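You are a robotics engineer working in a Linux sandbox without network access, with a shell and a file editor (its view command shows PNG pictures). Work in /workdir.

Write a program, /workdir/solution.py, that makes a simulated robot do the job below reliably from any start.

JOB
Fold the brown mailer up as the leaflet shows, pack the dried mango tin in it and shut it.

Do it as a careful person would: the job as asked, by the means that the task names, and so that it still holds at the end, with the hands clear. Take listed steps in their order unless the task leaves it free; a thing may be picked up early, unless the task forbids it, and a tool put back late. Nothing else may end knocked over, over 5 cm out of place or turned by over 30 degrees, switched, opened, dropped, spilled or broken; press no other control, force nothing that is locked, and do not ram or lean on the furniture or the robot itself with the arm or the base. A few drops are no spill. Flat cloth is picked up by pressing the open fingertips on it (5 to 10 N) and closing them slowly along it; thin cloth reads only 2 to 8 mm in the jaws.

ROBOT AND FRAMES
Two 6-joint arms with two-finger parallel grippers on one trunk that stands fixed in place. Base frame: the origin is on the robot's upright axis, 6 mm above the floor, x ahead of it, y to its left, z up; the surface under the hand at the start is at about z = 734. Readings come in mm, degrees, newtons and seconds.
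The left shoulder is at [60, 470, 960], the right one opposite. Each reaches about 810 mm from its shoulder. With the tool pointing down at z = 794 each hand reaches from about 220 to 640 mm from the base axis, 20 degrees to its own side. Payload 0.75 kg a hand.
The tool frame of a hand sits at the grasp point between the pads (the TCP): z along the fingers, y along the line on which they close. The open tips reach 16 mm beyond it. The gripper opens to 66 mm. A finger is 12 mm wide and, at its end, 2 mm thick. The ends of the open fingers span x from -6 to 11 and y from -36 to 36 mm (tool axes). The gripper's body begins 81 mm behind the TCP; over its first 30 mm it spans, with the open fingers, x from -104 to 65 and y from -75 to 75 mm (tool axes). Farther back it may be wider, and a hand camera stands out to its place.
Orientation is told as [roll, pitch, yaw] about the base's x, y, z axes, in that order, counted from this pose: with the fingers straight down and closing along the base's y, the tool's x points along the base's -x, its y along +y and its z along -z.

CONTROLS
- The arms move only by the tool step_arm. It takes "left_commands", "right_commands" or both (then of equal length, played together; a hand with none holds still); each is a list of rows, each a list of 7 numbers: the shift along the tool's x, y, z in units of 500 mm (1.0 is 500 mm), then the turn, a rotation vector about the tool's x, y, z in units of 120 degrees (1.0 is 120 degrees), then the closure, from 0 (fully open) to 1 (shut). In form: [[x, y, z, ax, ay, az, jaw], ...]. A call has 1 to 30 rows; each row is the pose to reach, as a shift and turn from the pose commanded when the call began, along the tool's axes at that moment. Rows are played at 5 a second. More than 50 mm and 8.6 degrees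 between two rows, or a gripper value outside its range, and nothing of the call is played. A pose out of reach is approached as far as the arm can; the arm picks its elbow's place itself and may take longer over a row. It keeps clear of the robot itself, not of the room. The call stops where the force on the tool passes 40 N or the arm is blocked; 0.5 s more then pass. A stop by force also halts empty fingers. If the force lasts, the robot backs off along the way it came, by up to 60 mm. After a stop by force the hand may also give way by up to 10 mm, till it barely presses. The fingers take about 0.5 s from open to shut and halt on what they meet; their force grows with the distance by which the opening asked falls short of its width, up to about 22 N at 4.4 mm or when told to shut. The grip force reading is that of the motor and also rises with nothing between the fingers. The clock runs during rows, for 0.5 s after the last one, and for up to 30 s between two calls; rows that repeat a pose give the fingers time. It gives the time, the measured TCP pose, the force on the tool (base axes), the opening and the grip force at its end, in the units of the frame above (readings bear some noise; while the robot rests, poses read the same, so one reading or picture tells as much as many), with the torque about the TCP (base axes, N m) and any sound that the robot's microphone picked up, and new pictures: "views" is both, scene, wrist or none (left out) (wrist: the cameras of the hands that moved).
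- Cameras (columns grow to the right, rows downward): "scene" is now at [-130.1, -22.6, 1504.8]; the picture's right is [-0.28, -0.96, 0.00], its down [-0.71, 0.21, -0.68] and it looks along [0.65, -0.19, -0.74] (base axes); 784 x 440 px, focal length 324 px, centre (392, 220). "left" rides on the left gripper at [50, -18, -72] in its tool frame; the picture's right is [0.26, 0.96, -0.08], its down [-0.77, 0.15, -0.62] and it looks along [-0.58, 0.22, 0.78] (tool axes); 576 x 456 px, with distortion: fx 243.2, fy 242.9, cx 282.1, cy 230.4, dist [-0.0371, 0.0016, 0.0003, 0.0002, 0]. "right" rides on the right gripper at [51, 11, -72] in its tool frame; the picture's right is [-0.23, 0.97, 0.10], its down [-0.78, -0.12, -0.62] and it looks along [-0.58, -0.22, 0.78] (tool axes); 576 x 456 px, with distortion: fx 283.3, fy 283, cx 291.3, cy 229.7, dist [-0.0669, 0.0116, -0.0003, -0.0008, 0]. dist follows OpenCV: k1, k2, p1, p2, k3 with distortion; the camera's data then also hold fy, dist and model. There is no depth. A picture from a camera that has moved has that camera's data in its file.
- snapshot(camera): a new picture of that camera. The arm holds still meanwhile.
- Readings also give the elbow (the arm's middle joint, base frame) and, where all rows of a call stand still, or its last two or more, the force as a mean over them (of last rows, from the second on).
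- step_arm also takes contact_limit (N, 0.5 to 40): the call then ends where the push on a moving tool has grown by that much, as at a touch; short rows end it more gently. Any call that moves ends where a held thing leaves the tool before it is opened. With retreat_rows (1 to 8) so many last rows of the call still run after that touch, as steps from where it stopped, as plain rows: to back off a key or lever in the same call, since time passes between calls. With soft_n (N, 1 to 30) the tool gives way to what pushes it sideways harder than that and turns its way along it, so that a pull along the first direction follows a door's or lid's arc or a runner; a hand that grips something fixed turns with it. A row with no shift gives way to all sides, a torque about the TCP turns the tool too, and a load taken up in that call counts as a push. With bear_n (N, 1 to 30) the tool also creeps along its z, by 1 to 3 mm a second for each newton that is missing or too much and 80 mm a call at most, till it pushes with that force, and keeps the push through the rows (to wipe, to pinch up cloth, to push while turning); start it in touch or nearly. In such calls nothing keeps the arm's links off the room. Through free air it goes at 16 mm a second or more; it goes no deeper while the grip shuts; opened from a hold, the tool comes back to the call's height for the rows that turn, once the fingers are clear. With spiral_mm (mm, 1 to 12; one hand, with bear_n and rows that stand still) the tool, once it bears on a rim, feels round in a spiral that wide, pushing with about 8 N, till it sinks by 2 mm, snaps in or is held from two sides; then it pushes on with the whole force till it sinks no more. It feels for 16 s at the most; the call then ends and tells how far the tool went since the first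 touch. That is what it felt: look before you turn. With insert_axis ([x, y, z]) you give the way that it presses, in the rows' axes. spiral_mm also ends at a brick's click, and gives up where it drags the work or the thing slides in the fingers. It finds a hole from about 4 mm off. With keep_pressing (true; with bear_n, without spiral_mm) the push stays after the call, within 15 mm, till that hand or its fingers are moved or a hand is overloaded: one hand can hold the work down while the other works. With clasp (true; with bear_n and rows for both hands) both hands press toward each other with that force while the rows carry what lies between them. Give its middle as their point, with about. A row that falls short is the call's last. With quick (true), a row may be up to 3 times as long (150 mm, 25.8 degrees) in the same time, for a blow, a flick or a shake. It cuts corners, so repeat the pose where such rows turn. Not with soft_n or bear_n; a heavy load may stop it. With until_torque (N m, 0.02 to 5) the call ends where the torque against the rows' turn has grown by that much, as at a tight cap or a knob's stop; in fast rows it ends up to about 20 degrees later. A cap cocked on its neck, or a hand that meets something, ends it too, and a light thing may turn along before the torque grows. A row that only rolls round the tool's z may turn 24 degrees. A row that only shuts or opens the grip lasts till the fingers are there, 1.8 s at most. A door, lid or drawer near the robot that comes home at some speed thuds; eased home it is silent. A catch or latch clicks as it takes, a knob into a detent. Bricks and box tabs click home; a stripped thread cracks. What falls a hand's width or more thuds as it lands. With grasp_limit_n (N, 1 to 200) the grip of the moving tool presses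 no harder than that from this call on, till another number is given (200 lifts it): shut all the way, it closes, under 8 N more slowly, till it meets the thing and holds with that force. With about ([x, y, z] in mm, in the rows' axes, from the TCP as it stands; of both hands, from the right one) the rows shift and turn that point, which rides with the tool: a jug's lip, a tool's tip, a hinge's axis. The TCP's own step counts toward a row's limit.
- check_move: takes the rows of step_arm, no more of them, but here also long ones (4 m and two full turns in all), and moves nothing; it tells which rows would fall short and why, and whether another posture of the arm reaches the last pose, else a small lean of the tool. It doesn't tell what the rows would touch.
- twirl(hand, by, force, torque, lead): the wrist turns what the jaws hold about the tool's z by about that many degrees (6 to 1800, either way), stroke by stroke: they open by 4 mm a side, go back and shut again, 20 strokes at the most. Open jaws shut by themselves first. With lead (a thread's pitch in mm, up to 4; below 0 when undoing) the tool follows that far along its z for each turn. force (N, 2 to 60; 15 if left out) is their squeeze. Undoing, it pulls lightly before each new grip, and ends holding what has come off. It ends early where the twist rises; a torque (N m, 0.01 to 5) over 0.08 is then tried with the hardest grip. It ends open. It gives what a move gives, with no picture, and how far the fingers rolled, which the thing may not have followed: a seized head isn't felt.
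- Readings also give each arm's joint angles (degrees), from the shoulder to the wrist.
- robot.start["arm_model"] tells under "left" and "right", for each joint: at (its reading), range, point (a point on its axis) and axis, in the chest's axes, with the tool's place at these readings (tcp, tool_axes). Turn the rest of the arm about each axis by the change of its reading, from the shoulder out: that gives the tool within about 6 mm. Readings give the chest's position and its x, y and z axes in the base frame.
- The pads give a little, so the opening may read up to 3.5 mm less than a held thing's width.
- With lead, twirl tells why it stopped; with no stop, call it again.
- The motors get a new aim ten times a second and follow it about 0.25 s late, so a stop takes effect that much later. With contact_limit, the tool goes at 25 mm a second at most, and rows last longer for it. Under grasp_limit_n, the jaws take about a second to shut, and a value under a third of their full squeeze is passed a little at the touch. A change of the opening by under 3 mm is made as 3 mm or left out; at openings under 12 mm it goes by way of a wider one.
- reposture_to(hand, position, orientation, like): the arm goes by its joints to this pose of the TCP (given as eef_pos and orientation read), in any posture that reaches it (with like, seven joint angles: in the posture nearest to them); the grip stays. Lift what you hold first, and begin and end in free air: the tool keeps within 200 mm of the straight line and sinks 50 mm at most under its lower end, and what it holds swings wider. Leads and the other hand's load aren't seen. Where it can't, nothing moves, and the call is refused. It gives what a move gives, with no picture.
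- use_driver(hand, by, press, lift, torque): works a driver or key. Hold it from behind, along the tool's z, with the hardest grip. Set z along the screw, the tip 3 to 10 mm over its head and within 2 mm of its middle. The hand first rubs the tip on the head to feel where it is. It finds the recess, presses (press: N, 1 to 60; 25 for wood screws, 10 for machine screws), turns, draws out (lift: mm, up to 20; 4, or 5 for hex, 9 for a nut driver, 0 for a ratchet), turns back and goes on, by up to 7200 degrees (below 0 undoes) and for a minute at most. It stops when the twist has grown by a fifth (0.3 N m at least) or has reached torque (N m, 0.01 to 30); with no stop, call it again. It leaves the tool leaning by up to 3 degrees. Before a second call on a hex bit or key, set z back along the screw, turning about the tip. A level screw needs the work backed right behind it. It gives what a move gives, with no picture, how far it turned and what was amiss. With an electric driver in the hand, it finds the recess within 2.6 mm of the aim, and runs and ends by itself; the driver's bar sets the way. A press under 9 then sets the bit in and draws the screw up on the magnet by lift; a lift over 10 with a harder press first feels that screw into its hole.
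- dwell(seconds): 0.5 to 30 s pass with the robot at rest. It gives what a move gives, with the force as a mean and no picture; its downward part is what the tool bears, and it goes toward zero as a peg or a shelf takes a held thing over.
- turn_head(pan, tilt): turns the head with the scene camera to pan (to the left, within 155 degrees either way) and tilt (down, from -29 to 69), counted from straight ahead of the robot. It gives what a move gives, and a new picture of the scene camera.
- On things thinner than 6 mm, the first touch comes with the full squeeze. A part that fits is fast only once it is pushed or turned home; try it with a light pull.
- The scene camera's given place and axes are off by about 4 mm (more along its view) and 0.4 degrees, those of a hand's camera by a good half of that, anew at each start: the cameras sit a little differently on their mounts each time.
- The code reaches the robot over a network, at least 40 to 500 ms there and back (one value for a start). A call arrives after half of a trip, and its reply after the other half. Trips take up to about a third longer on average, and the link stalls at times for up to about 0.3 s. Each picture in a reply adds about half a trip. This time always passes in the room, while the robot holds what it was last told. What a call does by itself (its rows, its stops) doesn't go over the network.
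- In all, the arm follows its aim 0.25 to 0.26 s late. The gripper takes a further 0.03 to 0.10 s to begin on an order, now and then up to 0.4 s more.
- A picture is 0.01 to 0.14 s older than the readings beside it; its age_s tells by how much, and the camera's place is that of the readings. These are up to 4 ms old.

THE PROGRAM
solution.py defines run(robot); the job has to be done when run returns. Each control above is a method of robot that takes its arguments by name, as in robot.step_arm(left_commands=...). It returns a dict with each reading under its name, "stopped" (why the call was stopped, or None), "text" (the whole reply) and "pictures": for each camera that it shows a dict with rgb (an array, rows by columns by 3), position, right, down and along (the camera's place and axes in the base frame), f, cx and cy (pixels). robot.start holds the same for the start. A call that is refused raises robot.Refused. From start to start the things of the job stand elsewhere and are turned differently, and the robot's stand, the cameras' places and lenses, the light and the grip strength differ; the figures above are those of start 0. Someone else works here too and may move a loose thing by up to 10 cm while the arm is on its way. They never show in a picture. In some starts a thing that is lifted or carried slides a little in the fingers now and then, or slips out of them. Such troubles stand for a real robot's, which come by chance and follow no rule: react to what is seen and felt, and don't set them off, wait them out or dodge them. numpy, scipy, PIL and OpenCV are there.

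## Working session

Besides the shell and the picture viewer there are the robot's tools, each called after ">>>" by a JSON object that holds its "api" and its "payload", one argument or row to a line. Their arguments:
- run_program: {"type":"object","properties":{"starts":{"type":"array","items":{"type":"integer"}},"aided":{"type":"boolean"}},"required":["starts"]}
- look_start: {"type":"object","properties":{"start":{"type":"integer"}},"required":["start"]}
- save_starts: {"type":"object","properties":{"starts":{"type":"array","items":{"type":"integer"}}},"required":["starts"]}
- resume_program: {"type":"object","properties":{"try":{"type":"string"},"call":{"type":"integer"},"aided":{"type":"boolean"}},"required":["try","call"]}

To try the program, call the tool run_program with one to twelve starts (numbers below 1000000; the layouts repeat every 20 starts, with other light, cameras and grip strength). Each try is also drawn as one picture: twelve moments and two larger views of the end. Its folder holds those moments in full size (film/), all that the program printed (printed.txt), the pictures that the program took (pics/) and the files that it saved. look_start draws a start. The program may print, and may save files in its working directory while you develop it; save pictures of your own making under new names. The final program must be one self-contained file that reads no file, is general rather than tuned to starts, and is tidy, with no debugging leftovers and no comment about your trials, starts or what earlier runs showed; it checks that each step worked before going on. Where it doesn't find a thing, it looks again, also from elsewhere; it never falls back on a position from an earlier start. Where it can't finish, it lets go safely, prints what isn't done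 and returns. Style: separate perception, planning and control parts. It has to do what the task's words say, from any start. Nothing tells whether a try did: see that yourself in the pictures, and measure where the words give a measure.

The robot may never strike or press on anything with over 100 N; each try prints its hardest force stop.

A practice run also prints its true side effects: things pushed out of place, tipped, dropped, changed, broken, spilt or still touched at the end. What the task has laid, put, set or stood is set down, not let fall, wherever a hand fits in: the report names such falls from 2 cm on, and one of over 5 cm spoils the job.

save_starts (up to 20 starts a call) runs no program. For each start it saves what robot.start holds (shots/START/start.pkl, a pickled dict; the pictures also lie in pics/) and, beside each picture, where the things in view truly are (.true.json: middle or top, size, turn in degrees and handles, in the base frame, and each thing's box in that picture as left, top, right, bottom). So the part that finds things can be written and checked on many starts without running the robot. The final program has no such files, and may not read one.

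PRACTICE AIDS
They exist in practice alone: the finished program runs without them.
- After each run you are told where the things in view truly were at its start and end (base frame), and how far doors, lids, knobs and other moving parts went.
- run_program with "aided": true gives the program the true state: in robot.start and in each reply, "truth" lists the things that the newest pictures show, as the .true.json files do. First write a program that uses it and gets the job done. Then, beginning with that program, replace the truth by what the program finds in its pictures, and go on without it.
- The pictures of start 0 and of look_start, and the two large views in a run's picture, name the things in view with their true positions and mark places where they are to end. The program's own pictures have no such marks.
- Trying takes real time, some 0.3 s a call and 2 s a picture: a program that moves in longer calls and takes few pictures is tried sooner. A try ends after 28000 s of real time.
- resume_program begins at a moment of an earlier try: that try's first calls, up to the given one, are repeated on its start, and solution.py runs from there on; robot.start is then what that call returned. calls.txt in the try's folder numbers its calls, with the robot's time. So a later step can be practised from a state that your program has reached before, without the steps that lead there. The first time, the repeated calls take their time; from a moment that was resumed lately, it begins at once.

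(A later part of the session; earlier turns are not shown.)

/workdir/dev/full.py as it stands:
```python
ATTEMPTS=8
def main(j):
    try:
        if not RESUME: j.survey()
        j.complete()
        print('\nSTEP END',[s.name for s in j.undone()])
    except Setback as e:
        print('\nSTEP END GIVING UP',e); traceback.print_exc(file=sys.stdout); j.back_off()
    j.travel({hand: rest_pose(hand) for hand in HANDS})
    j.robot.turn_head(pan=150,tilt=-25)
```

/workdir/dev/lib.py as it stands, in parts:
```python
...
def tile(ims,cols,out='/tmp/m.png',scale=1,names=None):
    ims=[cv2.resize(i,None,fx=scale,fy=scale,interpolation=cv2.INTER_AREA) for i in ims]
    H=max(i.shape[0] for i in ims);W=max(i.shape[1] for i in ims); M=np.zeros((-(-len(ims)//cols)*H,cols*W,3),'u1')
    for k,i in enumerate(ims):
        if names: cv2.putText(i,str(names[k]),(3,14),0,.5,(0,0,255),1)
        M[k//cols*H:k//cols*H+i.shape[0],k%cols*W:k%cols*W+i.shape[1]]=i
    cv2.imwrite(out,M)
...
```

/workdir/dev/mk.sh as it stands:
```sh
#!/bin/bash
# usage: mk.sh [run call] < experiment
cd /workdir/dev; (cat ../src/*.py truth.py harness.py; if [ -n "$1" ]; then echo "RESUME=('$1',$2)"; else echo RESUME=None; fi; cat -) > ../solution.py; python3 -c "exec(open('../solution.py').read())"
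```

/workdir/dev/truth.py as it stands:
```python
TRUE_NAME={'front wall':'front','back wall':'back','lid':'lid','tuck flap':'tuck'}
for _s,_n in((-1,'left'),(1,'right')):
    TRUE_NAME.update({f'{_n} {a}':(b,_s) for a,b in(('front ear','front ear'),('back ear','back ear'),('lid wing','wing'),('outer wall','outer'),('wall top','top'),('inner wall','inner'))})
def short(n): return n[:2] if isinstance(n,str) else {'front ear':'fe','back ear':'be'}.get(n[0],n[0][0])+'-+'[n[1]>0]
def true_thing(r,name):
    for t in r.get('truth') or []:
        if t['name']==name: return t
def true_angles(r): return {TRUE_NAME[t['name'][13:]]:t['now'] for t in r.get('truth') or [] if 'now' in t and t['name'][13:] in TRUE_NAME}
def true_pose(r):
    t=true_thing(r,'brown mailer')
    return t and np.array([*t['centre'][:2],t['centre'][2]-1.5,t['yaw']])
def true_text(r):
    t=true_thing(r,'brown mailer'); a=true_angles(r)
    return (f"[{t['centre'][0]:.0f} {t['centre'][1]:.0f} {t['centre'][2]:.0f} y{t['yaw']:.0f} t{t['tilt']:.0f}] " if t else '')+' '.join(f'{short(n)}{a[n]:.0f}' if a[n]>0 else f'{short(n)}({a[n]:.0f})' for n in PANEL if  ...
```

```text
The mailer is folded, packed and shut.

start 1013: the program ran to its end; ended at 817 s after 263 calls; force stops 0; side effects: none; picture: runs/128_start1013/film.png
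truly, at the start (base frame, mm): brown mailer middle [352.0, 132.0, 740.0], turned -65.0 degrees; dried mango tin middle [464.0, -266.0, 756.0], turned 21.0 degrees; brown mailer inside top [356.0, 134.0, 742.0], turned -65.0 degrees; brown mailer right front ear middle [325.0, -4.0, 740.0], turned to -0.0 degrees (shut 90.0, open 0.0); brown mailer right inner wall middle [427.0, -28.0, 740.0], turned to 0.0 degrees (shut 90.0, open 0.0); brown mailer right wall top middle [414.0, -1.0, 740.0], turned to 0.0 degrees (shut 90.0, open 0.0); brown mailer right outer wall middle [402.0, 26.0, 740.0], turned to -0.0 degrees (shut 90.0, open 0.0); brown mailer front wall middle [277.0, 97.0, 740.0], turned to 0.0 degrees (shut 90.0, open 0.0); brown mailer left outer wall middle [302.0, 239.0, 740.0], turned to -0.0 degrees (shut 90.0, open 0.0); brown mailer left front ear middle [231.0, 199.0, 740.0], turned to -0.0 degrees (shut 90.0, open 0.0); brown mailer left wall top middle [290.0, 266.0, 740.0], turned to 0.0 degrees (shut 90.0, open 0.0); brown mailer back wall middle [427.0, 168.0, 740.0], turned to -0.0 degrees (shut 90.0, open 0.0); brown mailer left back ear middle [379.0, 269.0, 740.0], turned to 0.0 degrees (shut 90.0, open 0.0); brown mailer left inner wall middle [277.0, 293.0, 740.0], turned to 0.0 degrees (shut 90.0, open 0.0); brown mailer right back ear middle [474.0, 65.0, 740.0], turned to 0.0 degrees (shut 90.0, open 0.0); brown mailer lid middle [501.0, 202.0, 740.0], turned to -0.0 degrees (shut 90.0, open 0.0)
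truly, at the end (base frame, mm): brown mailer left wall top middle [404.0, 86.0, 793.0], turned to 91.7 degrees (shut 90.0, open 0.0); brown mailer right wall top middle [413.0, -89.0, 793.0], turned to 92.7 degrees (shut 90.0, open 0.0); brown mailer left outer wall middle [404.0, 89.0, 767.0], turned to 89.5 degrees (shut 90.0, open 0.0); brown mailer right outer wall middle [414.0, -92.0, 767.0], turned to 89.5 degrees (shut 90.0, open 0.0); brown mailer left inner wall middle [404.0, 82.0, 767.0], turned to 87.5 degrees (shut 90.0, open 0.0); brown mailer left lid wing middle [404.0, 78.0, 772.0], turned to 88.9 degrees (shut 90.0, open 0.0); brown mailer right inner wall middle [413.0, -85.0, 767.0], turned to 86.6 degrees (shut 90.0, open 0.0); brown mailer right lid wing middle [413.0, -81.0, 772.0], turned to 88.8 degrees (shut 90.0, open 0.0); brown mailer front wall middle [352.0, -5.0, 766.0], turned to 89.1 degrees (shut 90.0, open 0.0); brown mailer tuck flap middle [355.0, -4.0, 766.0], turned to 88.5 degrees (shut 90.0, open 0.0); brown mailer lid middle [409.0, -2.0, 791.0], turned to 91.0 degrees (shut 90.0, open 0.0)
truly, parts that move: brown mailer right front ear turns from 90 (shut) to 0 (open) degrees: -0 at the start, -29.5 to 170.5 on the way, 89.5 at the end; brown mailer right inner wall turns from 90 (shut) to 0 (open) degrees: 0 at the start, 0 to 108 on the way, 86.6 at the end; brown mailer right wall top turns from 90 (shut) to 0 (open) degrees: 0 at the start, 0 to 94.1 on the way, 92.7 at the end; brown mailer right outer wall turns from 90 (shut) to 0 (open) degrees: -0 at the start, -0 to 90.5 on the way, 89.5 at the end; brown mailer front wall turns from 90 (shut) to 0 (open) degrees: 0 at the start, 0 to 149.4 on the way, 89.1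 at the end; brown mailer left outer wall turns from 90 (shut) to 0 (open) degrees: -0 at the start, -0 to 90.5 on the way, 89.5 at the end; brown mailer left front ear turns from 90 (shut) to 0 (open) degrees: -0 at the start, -29.5 to 168.7 on the way, 89.5 at the end; brown mailer left wall top turns from 90 (shut) to 0 (open) degrees: 0 at the start, 0 to 94.1 on the way, 91.7 at the end
The mailer is folded, packed and shut.

start 1014: the program ran to its end; ended at 1521 s after 417 calls; force stops 3, the hardest at 49 N; side effects: mailer on the floor; picture: runs/128_start1014/film.png
truly, at the start (base frame, mm): brown mailer middle [317.0, 125.0, 732.0], turned -65.0 degrees; dried mango tin middle [522.0, -57.0, 747.0], turned 14.0 degrees; brown mailer inside top [320.0, 127.0, 733.0], turned -65.0 degrees; brown mailer left lid wing middle [426.0, 284.0, 732.0], turned to 0.0 degrees (shut 90.0, open 0.0); brown mailer right inner wall middle [390.0, -36.0, 732.0], turned to 0.0 degrees (shut 90.0, open 0.0); brown mailer right wall top middle [378.0, -9.0, 732.0], turned to 0.0 degrees (shut 90.0, open 0.0); brown mailer right front ear middle [289.0, -11.0, 732.0], turned to -0.0 degrees (shut 90.0, open 0.0); brown mailer left back ear middle [344.0, 261.0, 732.0], turned to 0.0 degrees (shut 90.0, open 0.0); brown mailer right outer wall middle [365.0, 18.0, 732.0], turned to -0.0 degrees (shut 90.0, open 0.0); brown mailer tuck flap middle [537.0, 226.0, 732.0], turned to -0.0 degrees (shut 90.0, open 0.0); brown mailer lid middle [466.0, 193.0, 732.0], turned to -0.0 degrees (shut 90.0, open 0.0); brown mailer right back ear middle [437.0, 57.0, 732.0], turned to 0.0 degrees (shut 90.0, open 0.0); brown mailer back wall middle [392.0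, 160.0, 732.0], turned to -0.0 degrees (shut 90.0, open 0.0); brown mailer left wall top middle [255.0, 259.0, 732.0], turned to 0.0 degrees (shut 90.0, open 0.0); brown mailer left inner wall middle [243.0, 286.0, 732.0], turned to 0.0 degrees (shut 90.0, open 0.0); brown mailer left outer wall middle [268.0, 232.0, 732.0], turned to -0.0 degrees (shut 90.0, open 0.0)
truly, at the end (base frame, mm): dried mango tin middle [297.0, -462.0, 11.0], turned 148.0 degrees; brown mailer inside top [297.0, -496.0, 45.0], turned -32.0 degrees
truly, parts that move: brown mailer left lid wing turns from 90 (shut) to 0 (open) degrees: 0 at the start, 0 to 145 on the way, 74.7 at the end; brown mailer right inner wall turns from 90 (shut) to 0 (open) degrees: 0 at the start, 0 to 108.8 on the way, 86.6 at the end; brown mailer right wall top turns from 90 (shut) to 0 (open) degrees: 0 at the start, 0 to 94.1 on the way, 92.6 at the end; brown mailer right front ear turns from 90 (shut) to 0 (open) degrees: -0 at the start, -25.3 to 170.5 on the way, 89.5 at the end; brown mailer left back ear turns from 90 (shut) to 0 (open) degrees: 0 at the start, -27.4 to 166.2 on the way, 89.5 at the end; brown mailer right outer wall turns from 90 (shut) to 0 (open) degrees: -0 at the start, -0 to 90.6 on the way, 89.5 at the end; brown mailer tuck flap turns from 90 (shut) to 0 (open) degrees: -0 at the start, -0 to 134.6 on the way, 53.2 at the end; brown mailer lid turns from 90 (shut) to 0 (open) degrees: -0 at the start, -52.7 to 35.1 on the way, -6.6 at the end
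Trying to roll the left side over: the mailer is not where it should be.
Trying to fold the left wing: an arm does not arrive.
Trying to shut the lid: the lid does not follow the fingers.
Trying to fold the left wing: the move was stopped in row 2 (right hand): the force on the tool passed its limit at 49 N (the readings are from after the stop); the commanded pose is now the measured one.
Trying to shut the lid: the lid does not follow the fingers.
Trying to fold the left wing: the move was stopped in row 2 (right hand): the force on the tool passed its limit at 40 N (the readings are from after the stop); the commanded pose is now the measured one.
Trying to shut the lid: the lid does not follow the fingers.
Trying to fold the left wing: an arm does not arrive.
Trying to fold the left wing: an arm does not arrive.
Trying to fold the left wing: an arm does not arrive.
Trying to fold the left wing: an arm does not arrive.
Trying to fold the left wing: an arm does not arrive.
Trying to fold the left wing: the move was stopped in row 13 (right hand): the force on the tool passed its limit at 40 N (the readings are from after the stop); the commanded pose is now the measured one.
Giving up: the mailer is not where it should be.
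Not done: fold the left wing; shut the lid.

start 1015: the program ran to its end; ended at 890 s after 273 calls; force stops 0; side effects: none; picture: runs/128_start1015/film.png
truly, at the start (base frame, mm): brown mailer middle [401.0, 119.0, 751.0], turned -13.0 degrees; dried mango tin middle [452.0, -95.0, 767.0], turned -85.0 degrees; brown mailer inside top [402.0, 123.0, 753.0], turned -13.0 degrees; brown mailer front wall middle [382.0, 38.0, 751.0], turned to 0.0 degrees (shut 90.0, open 0.0); brown mailer left back ear middle [311.0, 224.0, 751.0], turned to 0.0 degrees (shut 90.0, open 0.0); brown mailer left front ear middle [273.0, 65.0, 751.0], turned to -0.0 degrees (shut 90.0, open 0.0); brown mailer left lid wing middle [343.0, 303.0, 751.0], turned to 0.0 degrees (shut 90.0, open 0.0); brown mailer back wall middle [420.0, 200.0, 751.0], turned to -0.0 degrees (shut 90.0, open 0.0); brown mailer right front ear middle [491.0, 13.0, 751.0], turned to -0.0 degrees (shut 90.0, open 0.0); brown mailer lid middle [439.0, 279.0, 751.0], turned to -0.0 degrees (shut 90.0, open 0.0); brown mailer left outer wall middle [287.0, 146.0, 751.0], turned to -0.0 degrees (shut 90.0, open 0.0); brown mailer left wall top middle [258.0, 153.0, 751.0], turned to 0.0 degrees (shut 90.0, open 0.0); brown mailer left inner wall middle [229.0, 159.0, 751.0], turned to 0.0 degrees (shut 90.0, open 0.0); brown mailer tuck flap middle [457.0, 354.0, 751.0], turned to -0.0 degrees (shut 90.0, open 0.0); brown mailer right lid wing middle [535.0, 257.0, 751.0], turned to 0.0 degrees (shut 90.0, open 0.0); brown mailer right back ear middle [529.0, 172.0, 751.0], turned to 0.0 degrees (shut 90.0, open 0.0)
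truly, at the end (base frame, mm): brown mailer left wall top middle [399.0, 97.0, 804.0], turned to 91.4 degrees (shut 90.0, open 0.0); brown mailer right wall top middle [399.0, -78.0, 804.0], turned to 93.4 degrees (shut 90.0, open 0.0); brown mailer left outer wall middle [399.0, 101.0, 778.0], turned to 89.5 degrees (shut 90.0, open 0.0); brown mailer right outer wall middle [399.0, -81.0, 778.0], turned to 89.5 degrees (shut 90.0, open 0.0); brown mailer left inner wall middle [399.0, 94.0, 778.0], turned to 87.8 degrees (shut 90.0, open 0.0); brown mailer left lid wing middle [399.0, 90.0, 783.0], turned to 88.8 degrees (shut 90.0, open 0.0); brown mailer right inner wall middle [399.0, -74.0, 778.0], turned to 85.9 degrees (shut 90.0, open 0.0); brown mailer right lid wing middle [399.0, -70.0, 783.0], turned to 88.8 degrees (shut 90.0, open 0.0); brown mailer front wall middle [342.0, 10.0, 778.0], turned to 89.2 degrees (shut 90.0, open 0.0); brown mailer tuck flap middle [345.0, 10.0, 777.0], turned to 88.4 degrees (shut 90.0, open 0.0); brown mailer lid middle [399.0, 10.0, 802.0], turned to 91.1 degrees (shut 90.0, open 0.0)
truly, parts that move: brown mailer front wall turns from 90 (shut) to 0 (open) degrees: 0 at the start, 0 to 151 on the way, 89.2 at the end; brown mailer left back ear turns from 90 (shut) to 0 (open) degrees: 0 at the start, -24.1 to 170 on the way, 89.5 at the end; brown mailer left front ear turns from 90 (shut) to 0 (open) degrees: -0 at the start, -34.3 to 168.2 on the way, 89.5 at the end; brown mailer left lid wing turns from 90 (shut) to 0 (open) degrees: 0 at the start, -1.5 to 166.9 on the way, 88.8 at the end; brown mailer back wall turns from 90 (shut) to 0 (open) degrees: -0 at the start, -0.5 to 147.2 on the way, 91.3 at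 the end; brown mailer right front ear turns from 90 (shut) to 0 (open) degrees: -0 at the start, -34.3 to 170.3 on the way, 89.5 at the end; brown mailer lid turns from 90 (shut) to 0 (open) degrees: -0 at the start, -35.2 to 91.2 on the way, 91.1 at the end; brown mailer left outer wall turns from 90 (shut) to 0 (open) degrees: -0 at the start, -0 to 90.5 on the way, 89.5 at the end
The mailer is folded, packed and shut.

start 1016: the program ran to its end; ended at 786 s after 259 calls; force stops 0; side effects: none; picture: runs/128_start1016/film.png
truly, at the start (base frame, mm): brown mailer middle [302.0, 56.0, 737.0], turned -64.0 degrees; dried mango tin middle [521.0, -90.0, 752.0], turned -39.0 degrees; brown mailer inside top [306.0, 58.0, 738.0], turned -64.0 degrees; brown mailer left lid wing middle [409.0, 217.0, 737.0], turned to 0.0 degrees (shut 90.0, open 0.0); brown mailer left back ear middle [327.0, 193.0, 737.0], turned to 0.0 degrees (shut 90.0, open 0.0); brown mailer back wall middle [377.0, 93.0, 737.0], turned to -0.0 degrees (shut 90.0, open 0.0); brown mailer lid middle [450.0, 128.0, 737.0], turned to -0.0 degrees (shut 90.0, open 0.0); brown mailer left outer wall middle [251.0, 162.0, 737.0], turned to -0.0 degrees (shut 90.0, open 0.0); brown mailer right inner wall middle [379.0, -103.0, 737.0], turned to 0.0 degrees (shut 90.0, open 0.0); brown mailer right front ear middle [277.0, -80.0, 737.0], turned to -0.0 degrees (shut 90.0, open 0.0); brown mailer right wall top middle [366.0, -76.0, 737.0], turned to 0.0 degrees (shut 90.0, open 0.0); brown mailer tuck flap middle [520.0, 162.0, 737.0], turned to -0.0 degrees (shut 90.0, open 0.0); brown mailer left wall top middle [238.0, 189.0, 737.0], turned to 0.0 degrees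 (shut 90.0, open 0.0); brown mailer right outer wall middle [353.0, -49.0, 737.0], turned to -0.0 degrees (shut 90.0, open 0.0); brown mailer left inner wall middle [226.0, 216.0, 737.0], turned to 0.0 degrees (shut 90.0, open 0.0); brown mailer right lid wing middle [494.0, 39.0, 737.0], turned to 0.0 degrees (shut 90.0, open 0.0)
truly, at the end (base frame, mm): brown mailer left wall top middle [397.0, 89.0, 790.0], turned to 91.6 degrees (shut 90.0, open 0.0); brown mailer right wall top middle [403.0, -86.0, 790.0], turned to 92.7 degrees (shut 90.0, open 0.0); brown mailer left outer wall middle [397.0, 92.0, 763.0], turned to 89.5 degrees (shut 90.0, open 0.0); brown mailer left inner wall middle [397.0, 85.0, 764.0], turned to 87.6 degrees (shut 90.0, open 0.0); brown mailer left lid wing middle [398.0, 81.0, 768.0], turned to 88.8 degrees (shut 90.0, open 0.0); brown mailer right outer wall middle [403.0, -90.0, 763.0], turned to 89.5 degrees (shut 90.0, open 0.0); brown mailer right inner wall middle [403.0, -83.0, 763.0], turned to 86.5 degrees (shut 90.0, open 0.0); brown mailer right lid wing middle [403.0, -79.0, 768.0], turned to 88.8 degrees (shut 90.0, open 0.0); brown mailer lid middle [400.0, 1.0, 787.0], turned to 91.1 degrees (shut 90.0, open 0.0); brown mailer front wall middle [343.0, -1.0, 763.0], turned to 89.1 degrees (shut 90.0, open 0.0); brown mailer tuck flap middle [346.0, 0.0, 762.0], turned to 88.4 degrees (shut 90.0, open 0.0)
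truly, parts that move: brown mailer left lid wing turns from 90 (shut) to 0 (open) degrees: 0 at the start, -1.4 to 167.5 on the way, 88.8 at the end; brown mailer left back ear turns from 90 (shut) to 0 (open) degrees: 0 at the start, -23.5 to 169.7 on the way, 89.5 at the end; brown mailer back wall turns from 90 (shut) to 0 (open) degrees: -0 at the start, -0 to 146.9 on the way, 91.3 at the end; brown mailer lid turns from 90 (shut) to 0 (open) degrees: -0 at the start, -33.4 to 91.1 on the way, 91.1 at the end; brown mailer left outer wall turns from 90 (shut) to 0 (open) degrees: -0 at the start, -0 to 90.5 on the way, 89.5 at the end; brown mailer right inner wall turns from 90 (shut) to 0 (open) degrees: 0 at the start, 0 to 108.2 on the way, 86.5 at the end; brown mailer right front ear turns from 90 (shut) to 0 (open) degrees: -0 at the start, -31.9 to 170.5 on the way, 89.5 at the end; brown mailer right wall top turns from 90 (shut) to 0 (open) degrees: 0 at the start, 0 to 94.2 on the way, 92.7 at the end
The mailer is folded, packed and shut.

start 1017: the program ran to its end; ended at 965 s after 321 calls; force stops 3, the hardest at 45 N; side effects: none; picture: runs/128_start1017/film.png
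truly, at the start (base frame, mm): brown mailer middle [270.0, 326.0, 747.0], turned -120.0 degrees; dried mango tin middle [241.0, -68.0, 762.0], turned -34.0 degrees; brown mailer inside top [273.0, 324.0, 748.0], turned -120.0 degrees; brown mailer left front ear middle [255.0, 464.0, 747.0], turned to -0.0 degrees (shut 90.0, open 0.0); brown mailer front wall middle [198.0, 367.0, 747.0], turned to 0.0 degrees (shut 90.0, open 0.0); brown mailer left outer wall middle [328.0, 428.0, 747.0], turned to -0.0 degrees (shut 90.0, open 0.0); brown mailer left wall top middle [343.0, 454.0, 747.0], turned to 0.0 degrees (shut 90.0, open 0.0); brown mailer left inner wall middle [358.0, 479.0, 747.0], turned to 0.0 degrees (shut 90.0, open 0.0); brown mailer left back ear middle [396.0, 382.0, 747.0], turned to 0.0 degrees (shut 90.0, open 0.0); brown mailer back wall middle [342.0, 284.0, 747.0], turned to -0.0 degrees (shut 90.0, open 0.0); brown mailer right outer wall middle [211.0, 224.0, 747.0], turned to -0.0 degrees (shut 90.0, open 0.0); oregano jar middle [160.0, -742.0, 779.0], turned -96.0 degrees; brown mailer right inner wall middle [181.0, 173.0, 747.0], turned to 0.0 degrees (shut 90.0, open 0.0); brown mailer right back ear middle [284.0, 188.0, 747.0], turned to 0.0 degrees (shut 90.0, open 0.0); brown mailer left lid wing middle [462.0, 328.0, 747.0], turned to 0.0 degrees (shut 90.0, open 0.0); brown mailer lid middle [412.0, 244.0, 747.0], turned to -0.0 degrees (shut 90.0, open 0.0)
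truly, at the end (base frame, mm): brown mailer left wall top middle [400.0, 97.0, 800.0], turned to 90.6 degrees (shut 90.0, open 0.0); brown mailer right wall top middle [399.0, -79.0, 800.0], turned to 92.9 degrees (shut 90.0, open 0.0); brown mailer left outer wall middle [400.0, 100.0, 774.0], turned to 89.5 degrees (shut 90.0, open 0.0); brown mailer left inner wall middle [400.0, 93.0, 774.0], turned to 88.6 degrees (shut 90.0, open 0.0); brown mailer left lid wing middle [400.0, 89.0, 778.0], turned to 89.3 degrees (shut 90.0, open 0.0); brown mailer right outer wall middle [399.0, -82.0, 774.0], turned to 89.5 degrees (shut 90.0, open 0.0); brown mailer right inner wall middle [399.0, -75.0, 774.0], turned to 86.4 degrees (shut 90.0, open 0.0); brown mailer right lid wing middle [400.0, -71.0, 778.0], turned to 88.8 degrees (shut 90.0, open 0.0); brown mailer front wall middle [343.0, 9.0, 773.0], turned to 89.3 degrees (shut 90.0, open 0.0); brown mailer tuck flap middle [346.0, 9.0, 772.0], turned to 88.0 degrees (shut 90.0, open 0.0); brown mailer lid middle [400.0, 9.0, 798.0], turned to 91.5 degrees (shut 90.0, open 0.0)
truly, parts that move: brown mailer left front ear turns from 90 (shut) to 0 (open) degrees: -0 at the start, -32.7 to 172 on the way, 89.5 at the end; brown mailer front wall turns from 90 (shut) to 0 (open) degrees: 0 at the start, 0 to 150.4 on the way, 89.3 at the end; brown mailer left outer wall turns from 90 (shut) to 0 (open) degrees: -0 at the start, -0.2 to 90.5 on the way, 89.5 at the end; brown mailer left wall top turns from 90 (shut) to 0 (open) degrees: 0 at the start, 0 to 94.3 on the way, 90.6 at the end; brown mailer left inner wall turns from 90 (shut) to 0 (open) degrees: 0 at the start, 0 to 104.3 on the way, 88.6 at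 the end; brown mailer left back ear turns from 90 (shut) to 0 (open) degrees: 0 at the start, -9.6 to 166.4 on the way, 89.5 at the end; brown mailer back wall turns from 90 (shut) to 0 (open) degrees: -0 at the start, -0.6 to 139 on the way, 90.9 at the end; brown mailer right outer wall turns from 90 (shut) to 0 (open) degrees: -0 at the start, -0 to 90.5 on the way, 89.5 at the end
Trying to roll the left side over: the move was stopped in row 7 (left hand): the force on the tool passed its limit at 40 N (the readings are from after the stop); the commanded pose is now the measured one.
Trying to roll the right side over: the move was stopped in row 6 (right hand): the force on the tool passed its limit at 45 N (the readings are from after the stop); the commanded pose is now the measured one.
Trying to pack the tin: the tin has been moved.
The mailer is folded, packed and shut.

start 1018: the program ran to its end; ended at 822 s after 266 calls; force stops 0; side effects: none; picture: runs/128_start1018/film.png
truly, at the start (base frame, mm): brown mailer middle [350.0, 138.0, 750.0], turned 52.0 degrees; dried mango tin middle [417.0, -92.0, 766.0], turned 171.0 degrees; brown mailer inside top [346.0, 140.0, 752.0], turned 52.0 degrees; brown mailer left front ear middle [345.0, -1.0, 750.0], turned to -0.0 degrees (shut 90.0, open 0.0); brown mailer left wall top middle [259.0, 22.0, 750.0], turned to 0.0 degrees (shut 90.0, open 0.0); brown mailer left outer wall middle [278.0, 45.0, 750.0], turned to -0.0 degrees (shut 90.0, open 0.0); brown mailer left inner wall middle [241.0, -2.0, 750.0], turned to 0.0 degrees (shut 90.0, open 0.0); brown mailer front wall middle [415.0, 87.0, 750.0], turned to 0.0 degrees (shut 90.0, open 0.0); brown mailer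 left back ear middle [216.0, 99.0, 750.0], turned to 0.0 degrees (shut 90.0, open 0.0); brown mailer back wall middle [284.0, 189.0, 750.0], turned to -0.0 degrees (shut 90.0, open 0.0); brown mailer right back ear middle [354.0, 277.0, 750.0], turned to 0.0 degrees (shut 90.0, open 0.0); brown mailer right outer wall middle [422.0, 231.0, 750.0], turned to -0.0 degrees (shut 90.0, open 0.0); brown mailer right lid wing middle [279.0, 317.0, 750.0], turned to 0.0 degrees (shut 90.0, open 0.0); brown mailer right front ear middle [483.0, 176.0, 750.0], turned to -0.0 degrees (shut 90.0, open 0.0); brown mailer right wall top middle [440.0, 254.0, 750.0], turned to 0.0 degrees (shut 90.0, open 0.0); brown mailer lid middle [220.0, 239.0, 750.0], turned to -0.0 degrees (shut 90.0, open 0.0)
truly, at the end (base frame, mm): brown mailer left wall top middle [363.0, 93.0, 803.0], turned to 91.5 degrees (shut 90.0, open 0.0); brown mailer left outer wall middle [363.0, 97.0, 777.0], turned to 89.5 degrees (shut 90.0, open 0.0); brown mailer right wall top middle [371.0, -82.0, 803.0], turned to 92.8 degrees (shut 90.0, open 0.0); brown mailer left inner wall middle [363.0, 89.0, 777.0], turned to 87.7 degrees (shut 90.0, open 0.0); brown mailer left lid wing middle [363.0, 85.0, 782.0], turned to 89.3 degrees (shut 90.0, open 0.0); brown mailer right outer wall middle [372.0, -85.0, 777.0], turned to 89.5 degrees (shut 90.0, open 0.0); brown mailer right inner wall middle [371.0, -78.0, 777.0], turned to 86.4 degrees (shut 90.0, open 0.0); brown mailer right lid wing middle [371.0, -74.0, 782.0], turned to 88.8 degrees (shut 90.0, open 0.0); brown mailer lid middle [368.0, 6.0, 801.0], turned to 91.0 degrees (shut 90.0, open 0.0); brown mailer front wall middle [310.0, 3.0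, 777.0], turned to 89.0 degrees (shut 90.0, open 0.0); brown mailer back wall middle [423.0, 8.0, 777.0], turned to 91.4 degrees (shut 90.0, open 0.0)
truly, parts that move: brown mailer left front ear turns from 90 (shut) to 0 (open) degrees: -0 at the start, -32.3 to 167.6 on the way, 89.5 at the end; brown mailer left wall top turns from 90 (shut) to 0 (open) degrees: 0 at the start, 0 to 94.3 on the way, 91.5 at the end; brown mailer left outer wall turns from 90 (shut) to 0 (open) degrees: -0 at the start, -0 to 90.5 on the way, 89.5 at the end; brown mailer left inner wall turns from 90 (shut) to 0 (open) degrees: 0 at the start, 0 to 107.8 on the way, 87.7 at the end; brown mailer front wall turns from 90 (shut) to 0 (open) degrees: 0 at the start, 0 to 150.4 on the way, 89 at the end; brown mailer left back ear turns from 90 (shut) to 0 (open) degrees: 0 at the start, -16 to 168.5 on the way, 89.5 at the end; brown mailer back wall turns from 90 (shut) to 0 (open) degrees: -0 at the start, -0.5 to 143.9 on the way, 91.4 at the end; brown mailer right back ear turns from 90 (shut) to 0 (open) degrees: 0 at the start, -16 to 165.6 on the way, 89.5 at the end
Trying to pack the tin: the tin has been moved.
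The mailer is folded, packed and shut.

start 1019: the program ran to its end; ended at 34 s after 17 calls; force stops 0; side effects: none; picture: runs/128_start1019/film.png
truly, at the start (base frame, mm): brown mailer middle [380.0, 24.0, 732.0], turned -120.0 degrees; dried mango tin middle [444.0, -235.0, 747.0], turned 61.0 degrees; brown mailer inside top [384.0, 22.0, 733.0], turned -120.0 degrees; brown mailer front wall middle [309.0, 65.0, 732.0], turned to -0.0 degrees (shut 90.0, open 0.0); brown mailer left front ear middle [366.0, 162.0, 732.0], turned to -0.0 degrees (shut 90.0, open 0.0); brown mailer left outer wall middle [439.0, 125.0, 732.0], turned to -0.0 degrees (shut 90.0, open 0.0); brown mailer right inner wall middle [292.0, -130.0, 732.0], turned to 0.0 degrees (shut 90.0, open 0.0); brown mailer right wall top middle [307.0, -104.0, 732.0], turned to 0.0 degrees (shut 90.0, open 0.0); brown mailer left wall top middle [454.0, 151.0, 732.0], turned to 0.0 degrees (shut 90.0, open 0.0); brown mailer right outer wall middle [322.0, -78.0, 732.0], turned to -0.0 degrees (shut 90.0, open 0.0); brown mailer right back ear middle [395.0, -114.0, 732.0], turned to 0.0 degrees (shut 90.0, open 0.0); brown mailer right front ear middle [254.0, -33.0, 732.0], turned to -0.0 degrees (shut 90.0, open 0.0); brown mailer left inner wall middle [469.0, 177.0, 732.0], turned to 0.0 degrees (shut 90.0, open 0.0); brown mailer back wall middle [453.0, -18.0, 732.0], turned to -0.0 degrees (shut 90.0, open 0.0); brown mailer left back ear middle [507.0, 80.0, 732.0], turned to 0.0 degrees (shut 90.0, open 0.0); brown mailer right lid wing middle [475.0, -145.0, 732.0], turned to 0.0 degrees (shut 90.0, open 0.0)
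truly, at the end (base frame, mm): brown mailer middle [380.0, 24.0, 732.0], turned -120.0 degrees; dried mango tin middle [444.0, -235.0, 747.0], turned 61.0 degrees; brown mailer inside top [384.0, 22.0, 733.0], turned -120.0 degrees; brown mailer left front ear middle [366.0, 162.0, 732.0], turned to -0.0 degrees (shut 90.0, open 0.0); brown mailer right inner wall middle [292.0, -130.0, 732.0], turned to 0.0 degrees (shut 90.0, open 0.0); brown mailer right wall top middle [307.0, -104.0, 732.0], turned to 0.0 degrees (shut 90.0, open 0.0); brown mailer left inner wall middle [469.0, 177.0, 732.0], turned to 0.0 degrees (shut 90.0, open 0.0); brown mailer left wall top middle [454.0, 151.0, 732.0], turned to 0.0 degrees (shut 90.0, open 0.0); brown mailer right back ear middle [395.0, -114.0, 732.0], turned to 0.0 degrees (shut 90.0, open 0.0); brown mailer left outer wall middle [439.0, 125.0, 732.0], turned to -0.0 degrees (shut 90.0, open 0.0); brown mailer right outer wall middle [322.0, -78.0, 732.0], turned to -0.0 degrees (shut 90.0, open 0.0); brown mailer front wall middle [309.0, 65.0, 732.0], turned to -0.0 degrees (shut 90.0, open 0.0); brown mailer right lid wing middle [475.0, -145.0, 732.0], turned to 0.0 degrees (shut 90.0, open 0.0); brown mailer right front ear middle [254.0, -33.0, 732.0], turned to -0.0 degrees (shut 90.0, open 0.0)
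truly, parts that move: brown mailer front wall turns from 90 (shut) to 0 (open) degrees: -0 at the start, -0 to -0 on the way, -0 at the end; brown mailer left front ear turns from 90 (shut) to 0 (open) degrees: -0 at the start, -0 to -0 on the way, -0 at the end; brown mailer left outer wall turns from 90 (shut) to 0 (open) degrees: -0 at the start, -0 to -0 on the way, -0 at the end; brown mailer right inner wall turns from 90 (shut) to 0 (open) degrees: 0 at the start, 0 to 0 on the way, 0 at the end; brown mailer right wall top turns from 90 (shut) to 0 (open) degrees: 0 at the start, 0 to 0 on the way, 0 at the end; brown mailer left wall top turns from 90 (shut) to 0 (open) degrees: 0 at the start, 0 to 0 on the way, 0 at the end; brown mailer right outer wall turns from 90 (shut) to 0 (open) degrees: -0 at the start, -0 to -0 on the way, -0 at the end; brown mailer right back ear turns from 90 (shut) to 0 (open) degrees: 0 at the start, 0 to 0 on the way, 0 at the end
Giving up: the flat mailer is not to be seen.
Not done: find the mailer, and all that follows.
```

```bash
cd /workdir && ls runs/128_start1019/pics | grep png | tr '\n' ' '; cat dev/pics.py; python3 - <<'E'
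exec(open('/workdir/dev/lib.py').read())
d='/workdir/runs/128_start1019/pics/'
fs=sorted(glob.glob(d+'*_scene.png'))
n=os.path.basename(fs[2])[:3]
tile([cv2.imread(d+f'{n}_{c}.png') for c in ('scene','left','right')]+[cv2.imread(sorted(glob.glob('/workdir/runs/128_start1014/pics/*_scene.png'))[2])],2,scale=.85)
E
```

```text
000_left.png 000_right.png 000_scene.png 002_left.png 002_right.png 002_scene.png 004_scene.png 005_left.png 005_right.png 005_scene.png 007_scene.png 008_left.png 008_right.png 008_scene.png 009_scene.png 011_scene.png 012_left.png 012_right.png 012_scene.png 013_scene.png 015_scene.png 016_left.png 016_right.png 016_scene.png # pics.py run scene-picture-numbers...: scene + the wrist pictures next to it (clean runs)
exec(open('/workdir/dev/lib.py').read())
import glob,os
d=glob.glob('/workdir/runs/'+sys.argv[1]+'*')[0]+'/pics/'; ims=[]
for n in map(int,sys.argv[2:]):
    for c in ('scene','left','right'):
        f=d+f'{n:03d}_{c}.png'
        im=cv2.imread(f) if os.path.exists(f) else np.zeros((456,576,3),np.uint8)
        ims.append(cv2.resize(im[40:300,220:564],None,fx=1.67,fy=1.67,interpolation=cv2.INTER_CUBIC) if c=='scene' else im[::-1,::-1].copy())
tile(ims,3,scale=.8)[ WARN:0@0.203] global loadsave.cpp:275 findDecoder imread_('/workdir/runs/128_start1019/pics/004_left.png'): can't open/read file: check file path/integrity
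[ WARN:0@0.203] global loadsave.cpp:275 findDecoder imread_('/workdir/runs/128_start1019/pics/004_right.png'): can't open/read file: check file path/integrity
Traceback (most recent call last):
  File "<stdin>", line 5, in <module>
  File "<string>", line 12, in tile
cv2.error: OpenCV(4.12.0) /io/opencv/modules/imgproc/src/resize.cpp:4208: error: (-215:Assertion failed) !ssize.empty() in function 'resize'
```

View /tmp/m.png

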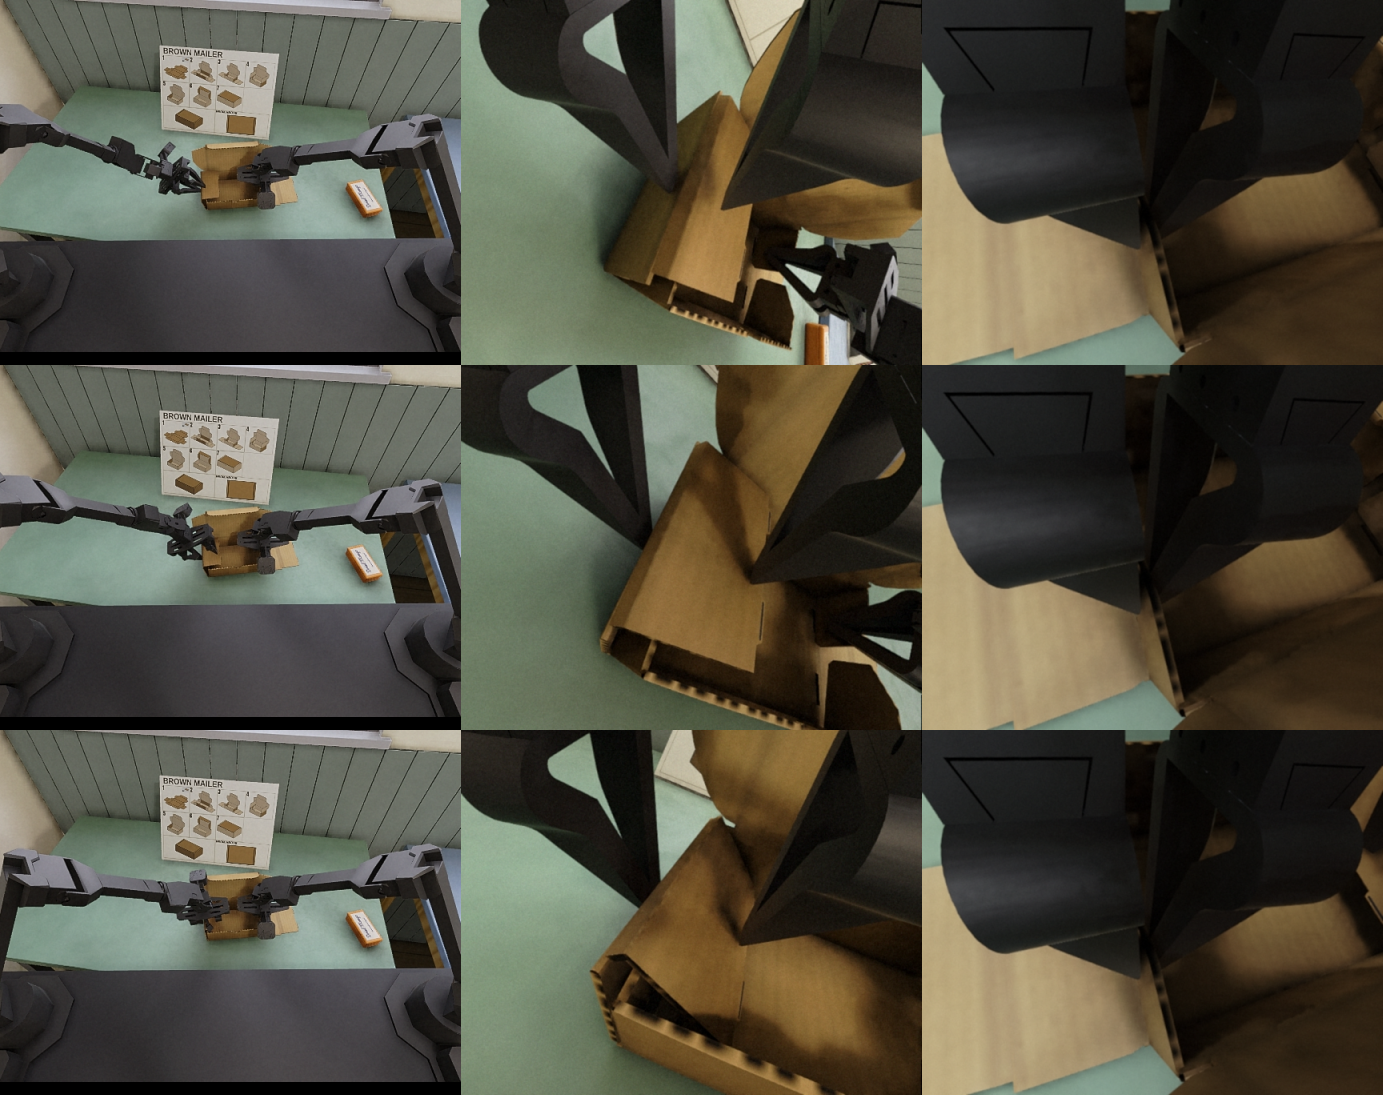

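```bash
cd /workdir && python3 - <<'E'
exec(open('/workdir/dev/lib.py').read())
d='/workdir/runs/128_start1019/pics/'
tile([cv2.imread(d+f'005_{c}.png') for c in ('scene','left','right')]+[cv2.imread(sorted(glob.glob('/workdir/runs/128_start1014/pics/*_scene.png'))[3])],2,scale=.85)
E
```

```text
(no output)
```

View /tmp/m.png

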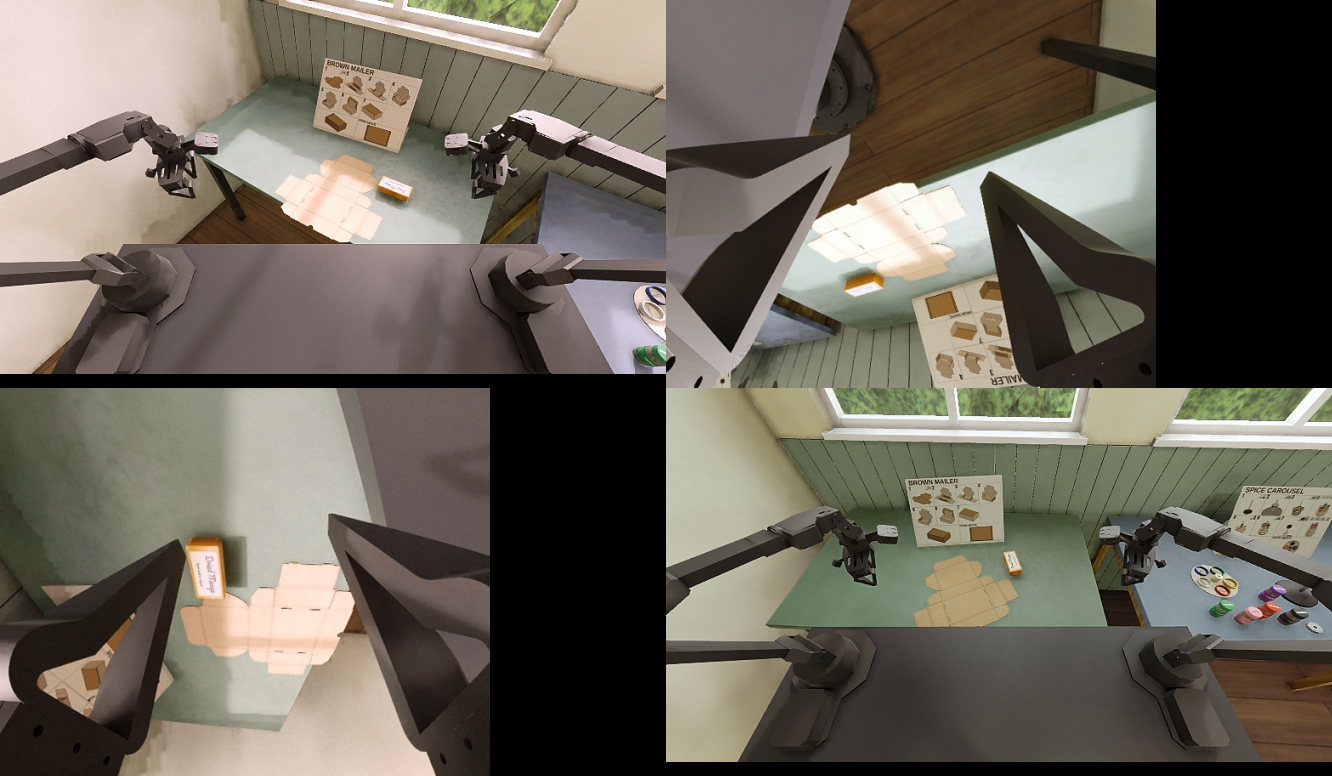

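```bash
cd /workdir && dev/mk.sh < dev/full.py; cat runs/128_start1014/pics/005_left.json | head -c 900
```

```text
{"position": [237.0, 404.5, 1062.6], "right": [0.8115, 0.5842, 0.0162], "down": [0.4635, -0.6601, 0.5912], "along": [0.356, -0.4722, -0.8064], "f": 235.2, "cx": 295.1, "cy": 221.4, "fy": 235.4, "dist": [-0.0071, 0.0103, 0.0, -0.0008, 0], "model": "radial", "age_s": 0.112}
```

>>> {"api": "run_program", "payload": {
  "starts": [1014,1019],
  "aided": true
}}

```text
start 1014: the program ran to its end; ended at 845 s after 259 calls; force stops 0; side effects: none; picture: runs/129_start1014/film.png
truly, at the start (base frame, mm): brown mailer middle [317.0, 125.0, 732.0], turned -65.0 degrees; dried mango tin middle [522.0, -57.0, 747.0], turned 14.0 degrees; brown mailer inside top [320.0, 127.0, 733.0], turned -65.0 degrees; brown mailer left lid wing middle [426.0, 284.0, 732.0], turned to 0.0 degrees (shut 90.0, open 0.0); brown mailer right inner wall middle [390.0, -36.0, 732.0], turned to 0.0 degrees (shut 90.0, open 0.0); brown mailer right wall top middle [378.0, -9.0, 732.0], turned to 0.0 degrees (shut 90.0, open 0.0); brown mailer right front ear middle [289.0, -11.0, 732.0], turned to -0.0 degrees (shut 90.0, open 0.0); brown mailer left back ear middle [344.0, 261.0, 732.0], turned to 0.0 degrees (shut 90.0, open 0.0); brown mailer right outer wall middle [365.0, 18.0, 732.0], turned to -0.0 degrees (shut 90.0, open 0.0); brown mailer tuck flap middle [537.0, 226.0, 732.0], turned to -0.0 degrees (shut 90.0, open 0.0); brown mailer lid middle [466.0, 193.0, 732.0], turned to -0.0 degrees (shut 90.0, open 0.0); brown mailer right back ear middle [437.0, 57.0, 732.0], turned to 0.0 degrees (shut 90.0, open 0.0); brown mailer back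 wall middle [392.0, 160.0, 732.0], turned to -0.0 degrees (shut 90.0, open 0.0); brown mailer left wall top middle [255.0, 259.0, 732.0], turned to 0.0 degrees (shut 90.0, open 0.0); brown mailer left inner wall middle [243.0, 286.0, 732.0], turned to 0.0 degrees (shut 90.0, open 0.0); brown mailer left outer wall middle [268.0, 232.0, 732.0], turned to -0.0 degrees (shut 90.0, open 0.0)
truly, at the end (base frame, mm): brown mailer left wall top middle [401.0, 92.0, 785.0], turned to 91.5 degrees (shut 90.0, open 0.0); brown mailer right wall top middle [401.0, -83.0, 785.0], turned to 92.7 degrees (shut 90.0, open 0.0); brown mailer left outer wall middle [401.0, 95.0, 759.0], turned to 89.5 degrees (shut 90.0, open 0.0); brown mailer left inner wall middle [401.0, 88.0, 759.0], turned to 87.7 degrees (shut 90.0, open 0.0); brown mailer left lid wing middle [401.0, 84.0, 763.0], turned to 88.8 degrees (shut 90.0, open 0.0); brown mailer right outer wall middle [401.0, -87.0, 759.0], turned to 89.5 degrees (shut 90.0, open 0.0); brown mailer right inner wall middle [401.0, -79.0, 759.0], turned to 86.5 degrees (shut 90.0, open 0.0); brown mailer right lid wing middle [401.0, -75.0, 763.0], turned to 88.8 degrees (shut 90.0, open 0.0); brown mailer front wall middle [344.0, 4.0, 758.0], turned to 89.3 degrees (shut 90.0, open 0.0); brown mailer tuck flap middle [347.0, 4.0, 757.0], turned to 88.0 degrees (shut 90.0, open 0.0); brown mailer lid middle [401.0, 4.0, 783.0], turned to 91.5 degrees (shut 90.0, open 0.0)
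truly, parts that move: brown mailer left lid wing turns from 90 (shut) to 0 (open) degrees: 0 at the start, -1 to 166.8 on the way, 88.8 at the end; brown mailer right inner wall turns from 90 (shut) to 0 (open) degrees: 0 at the start, 0 to 109.2 on the way, 86.5 at the end; brown mailer right wall top turns from 90 (shut) to 0 (open) degrees: 0 at the start, 0 to 94 on the way, 92.7 at the end; brown mailer right front ear turns from 90 (shut) to 0 (open) degrees: -0 at the start, -30.8 to 170.4 on the way, 89.5 at the end; brown mailer left back ear turns from 90 (shut) to 0 (open) degrees: 0 at the start, -24.4 to 168.3 on the way, 89.5 at the end; brown mailer right outer wall turns from 90 (shut) to 0 (open) degrees: -0 at the start, -0 to 90.5 on the way, 89.5 at the end; brown mailer tuck flap turns from 90 (shut) to 0 (open) degrees: -0 at the start, -0 to 133.5 on the way, 88 at the end; brown mailer lid turns from 90 (shut) to 0 (open) degrees: -0 at the start, -34.7 to 91.5 on the way, 91.5 at the end

start 1019: the program ran to its end; ended at 36 s after 18 calls; force stops 0; side effects: none; picture: runs/129_start1019/film.png
truly, at the start (base frame, mm): brown mailer middle [380.0, 24.0, 732.0], turned -120.0 degrees; dried mango tin middle [444.0, -235.0, 747.0], turned 61.0 degrees; brown mailer inside top [384.0, 22.0, 733.0], turned -120.0 degrees; brown mailer front wall middle [309.0, 65.0, 732.0], turned to -0.0 degrees (shut 90.0, open 0.0); brown mailer left front ear middle [366.0, 162.0, 732.0], turned to -0.0 degrees (shut 90.0, open 0.0); brown mailer left outer wall middle [439.0, 125.0, 732.0], turned to -0.0 degrees (shut 90.0, open 0.0); brown mailer right inner wall middle [292.0, -130.0, 732.0], turned to 0.0 degrees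 (shut 90.0, open 0.0); brown mailer right wall top middle [307.0, -104.0, 732.0], turned to 0.0 degrees (shut 90.0, open 0.0); brown mailer left wall top middle [454.0, 151.0, 732.0], turned to 0.0 degrees (shut 90.0, open 0.0); brown mailer right outer wall middle [322.0, -78.0, 732.0], turned to -0.0 degrees (shut 90.0, open 0.0); brown mailer right back ear middle [395.0, -114.0, 732.0], turned to 0.0 degrees (shut 90.0, open 0.0); brown mailer right front ear middle [254.0, -33.0, 732.0], turned to -0.0 degrees (shut 90.0, open 0.0); brown mailer left inner wall middle [469.0, 177.0, 732.0], turned to 0.0 degrees (shut 90.0, open 0.0); brown mailer back wall middle [453.0, -18.0, 732.0], turned to -0.0 degrees (shut 90.0, open 0.0); brown mailer left back ear middle [507.0, 80.0, 732.0], turned to 0.0 degrees (shut 90.0, open 0.0); brown mailer right lid wing middle [475.0, -145.0, 732.0], turned to 0.0 degrees (shut 90.0, open 0.0)
truly, at the end (base frame, mm): brown mailer middle [380.0, 24.0, 732.0], turned -120.0 degrees; dried mango tin middle [444.0, -235.0, 747.0], turned 61.0 degrees; brown mailer inside top [384.0, 22.0, 733.0], turned -120.0 degrees; brown mailer left front ear middle [366.0, 162.0, 732.0], turned to -0.0 degrees (shut 90.0, open 0.0); brown mailer right inner wall middle [292.0, -130.0, 732.0], turned to 0.0 degrees (shut 90.0, open 0.0); brown mailer right wall top middle [307.0, -104.0, 732.0], turned to 0.0 degrees (shut 90.0, open 0.0); brown mailer left inner wall middle [469.0, 177.0, 732.0], turned to 0.0 degrees (shut 90.0, open 0.0); brown mailer left wall top middle [454.0, 151.0, 732.0], turned to 0.0 degrees (shut 90.0, open 0.0); brown mailer right back ear middle [395.0, -114.0, 732.0], turned to 0.0 degrees (shut 90.0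, open 0.0); brown mailer left outer wall middle [439.0, 125.0, 732.0], turned to -0.0 degrees (shut 90.0, open 0.0); brown mailer right outer wall middle [322.0, -78.0, 732.0], turned to -0.0 degrees (shut 90.0, open 0.0); brown mailer front wall middle [309.0, 65.0, 732.0], turned to -0.0 degrees (shut 90.0, open 0.0); brown mailer right lid wing middle [475.0, -145.0, 732.0], turned to 0.0 degrees (shut 90.0, open 0.0); brown mailer right front ear middle [254.0, -33.0, 732.0], turned to -0.0 degrees (shut 90.0, open 0.0)
truly, parts that move: brown mailer front wall turns from 90 (shut) to 0 (open) degrees: -0 at the start, -0 to -0 on the way, -0 at the end; brown mailer left front ear turns from 90 (shut) to 0 (open) degrees: -0 at the start, -0 to -0 on the way, -0 at the end; brown mailer left outer wall turns from 90 (shut) to 0 (open) degrees: -0 at the start, -0 to -0 on the way, -0 at the end; brown mailer right inner wall turns from 90 (shut) to 0 (open) degrees: 0 at the start, 0 to 0 on the way, 0 at the end; brown mailer right wall top turns from 90 (shut) to 0 (open) degrees: 0 at the start, 0 to 0 on the way, 0 at the end; brown mailer left wall top turns from 90 (shut) to 0 (open) degrees: 0 at the start, 0 to 0 on the way, 0 at the end; brown mailer right outer wall turns from 90 (shut) to 0 (open) degrees: -0 at the start, -0 to -0 on the way, -0 at the end; brown mailer right back ear turns from 90 (shut) to 0 (open) degrees: 0 at the start, 0 to 0 on the way, 0 at the end
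```

```bash
cd /workdir && python3 dev/brief.py 2; grep -o "look q[0-9.]*" runs/129_start1014/printed.txt | cut -c9- | tr '\n' ' '
```

```text
== 129_start1014   END []
== 129_start1019   END GIVING UP the flat mailer is not to be seen  || <run_path>.Setback: the flat mailer is not to be seen
86 91 91 89 88 86 83 83 83 86 83 79 87 87 81 87 84 85 87 86 84 86 79 86 83 86 87 89 55 87 86 88 85 89 81 84 77 89 86 89 90 86 88 88 86 85 86 85 92 83 84 87 89 93 
```

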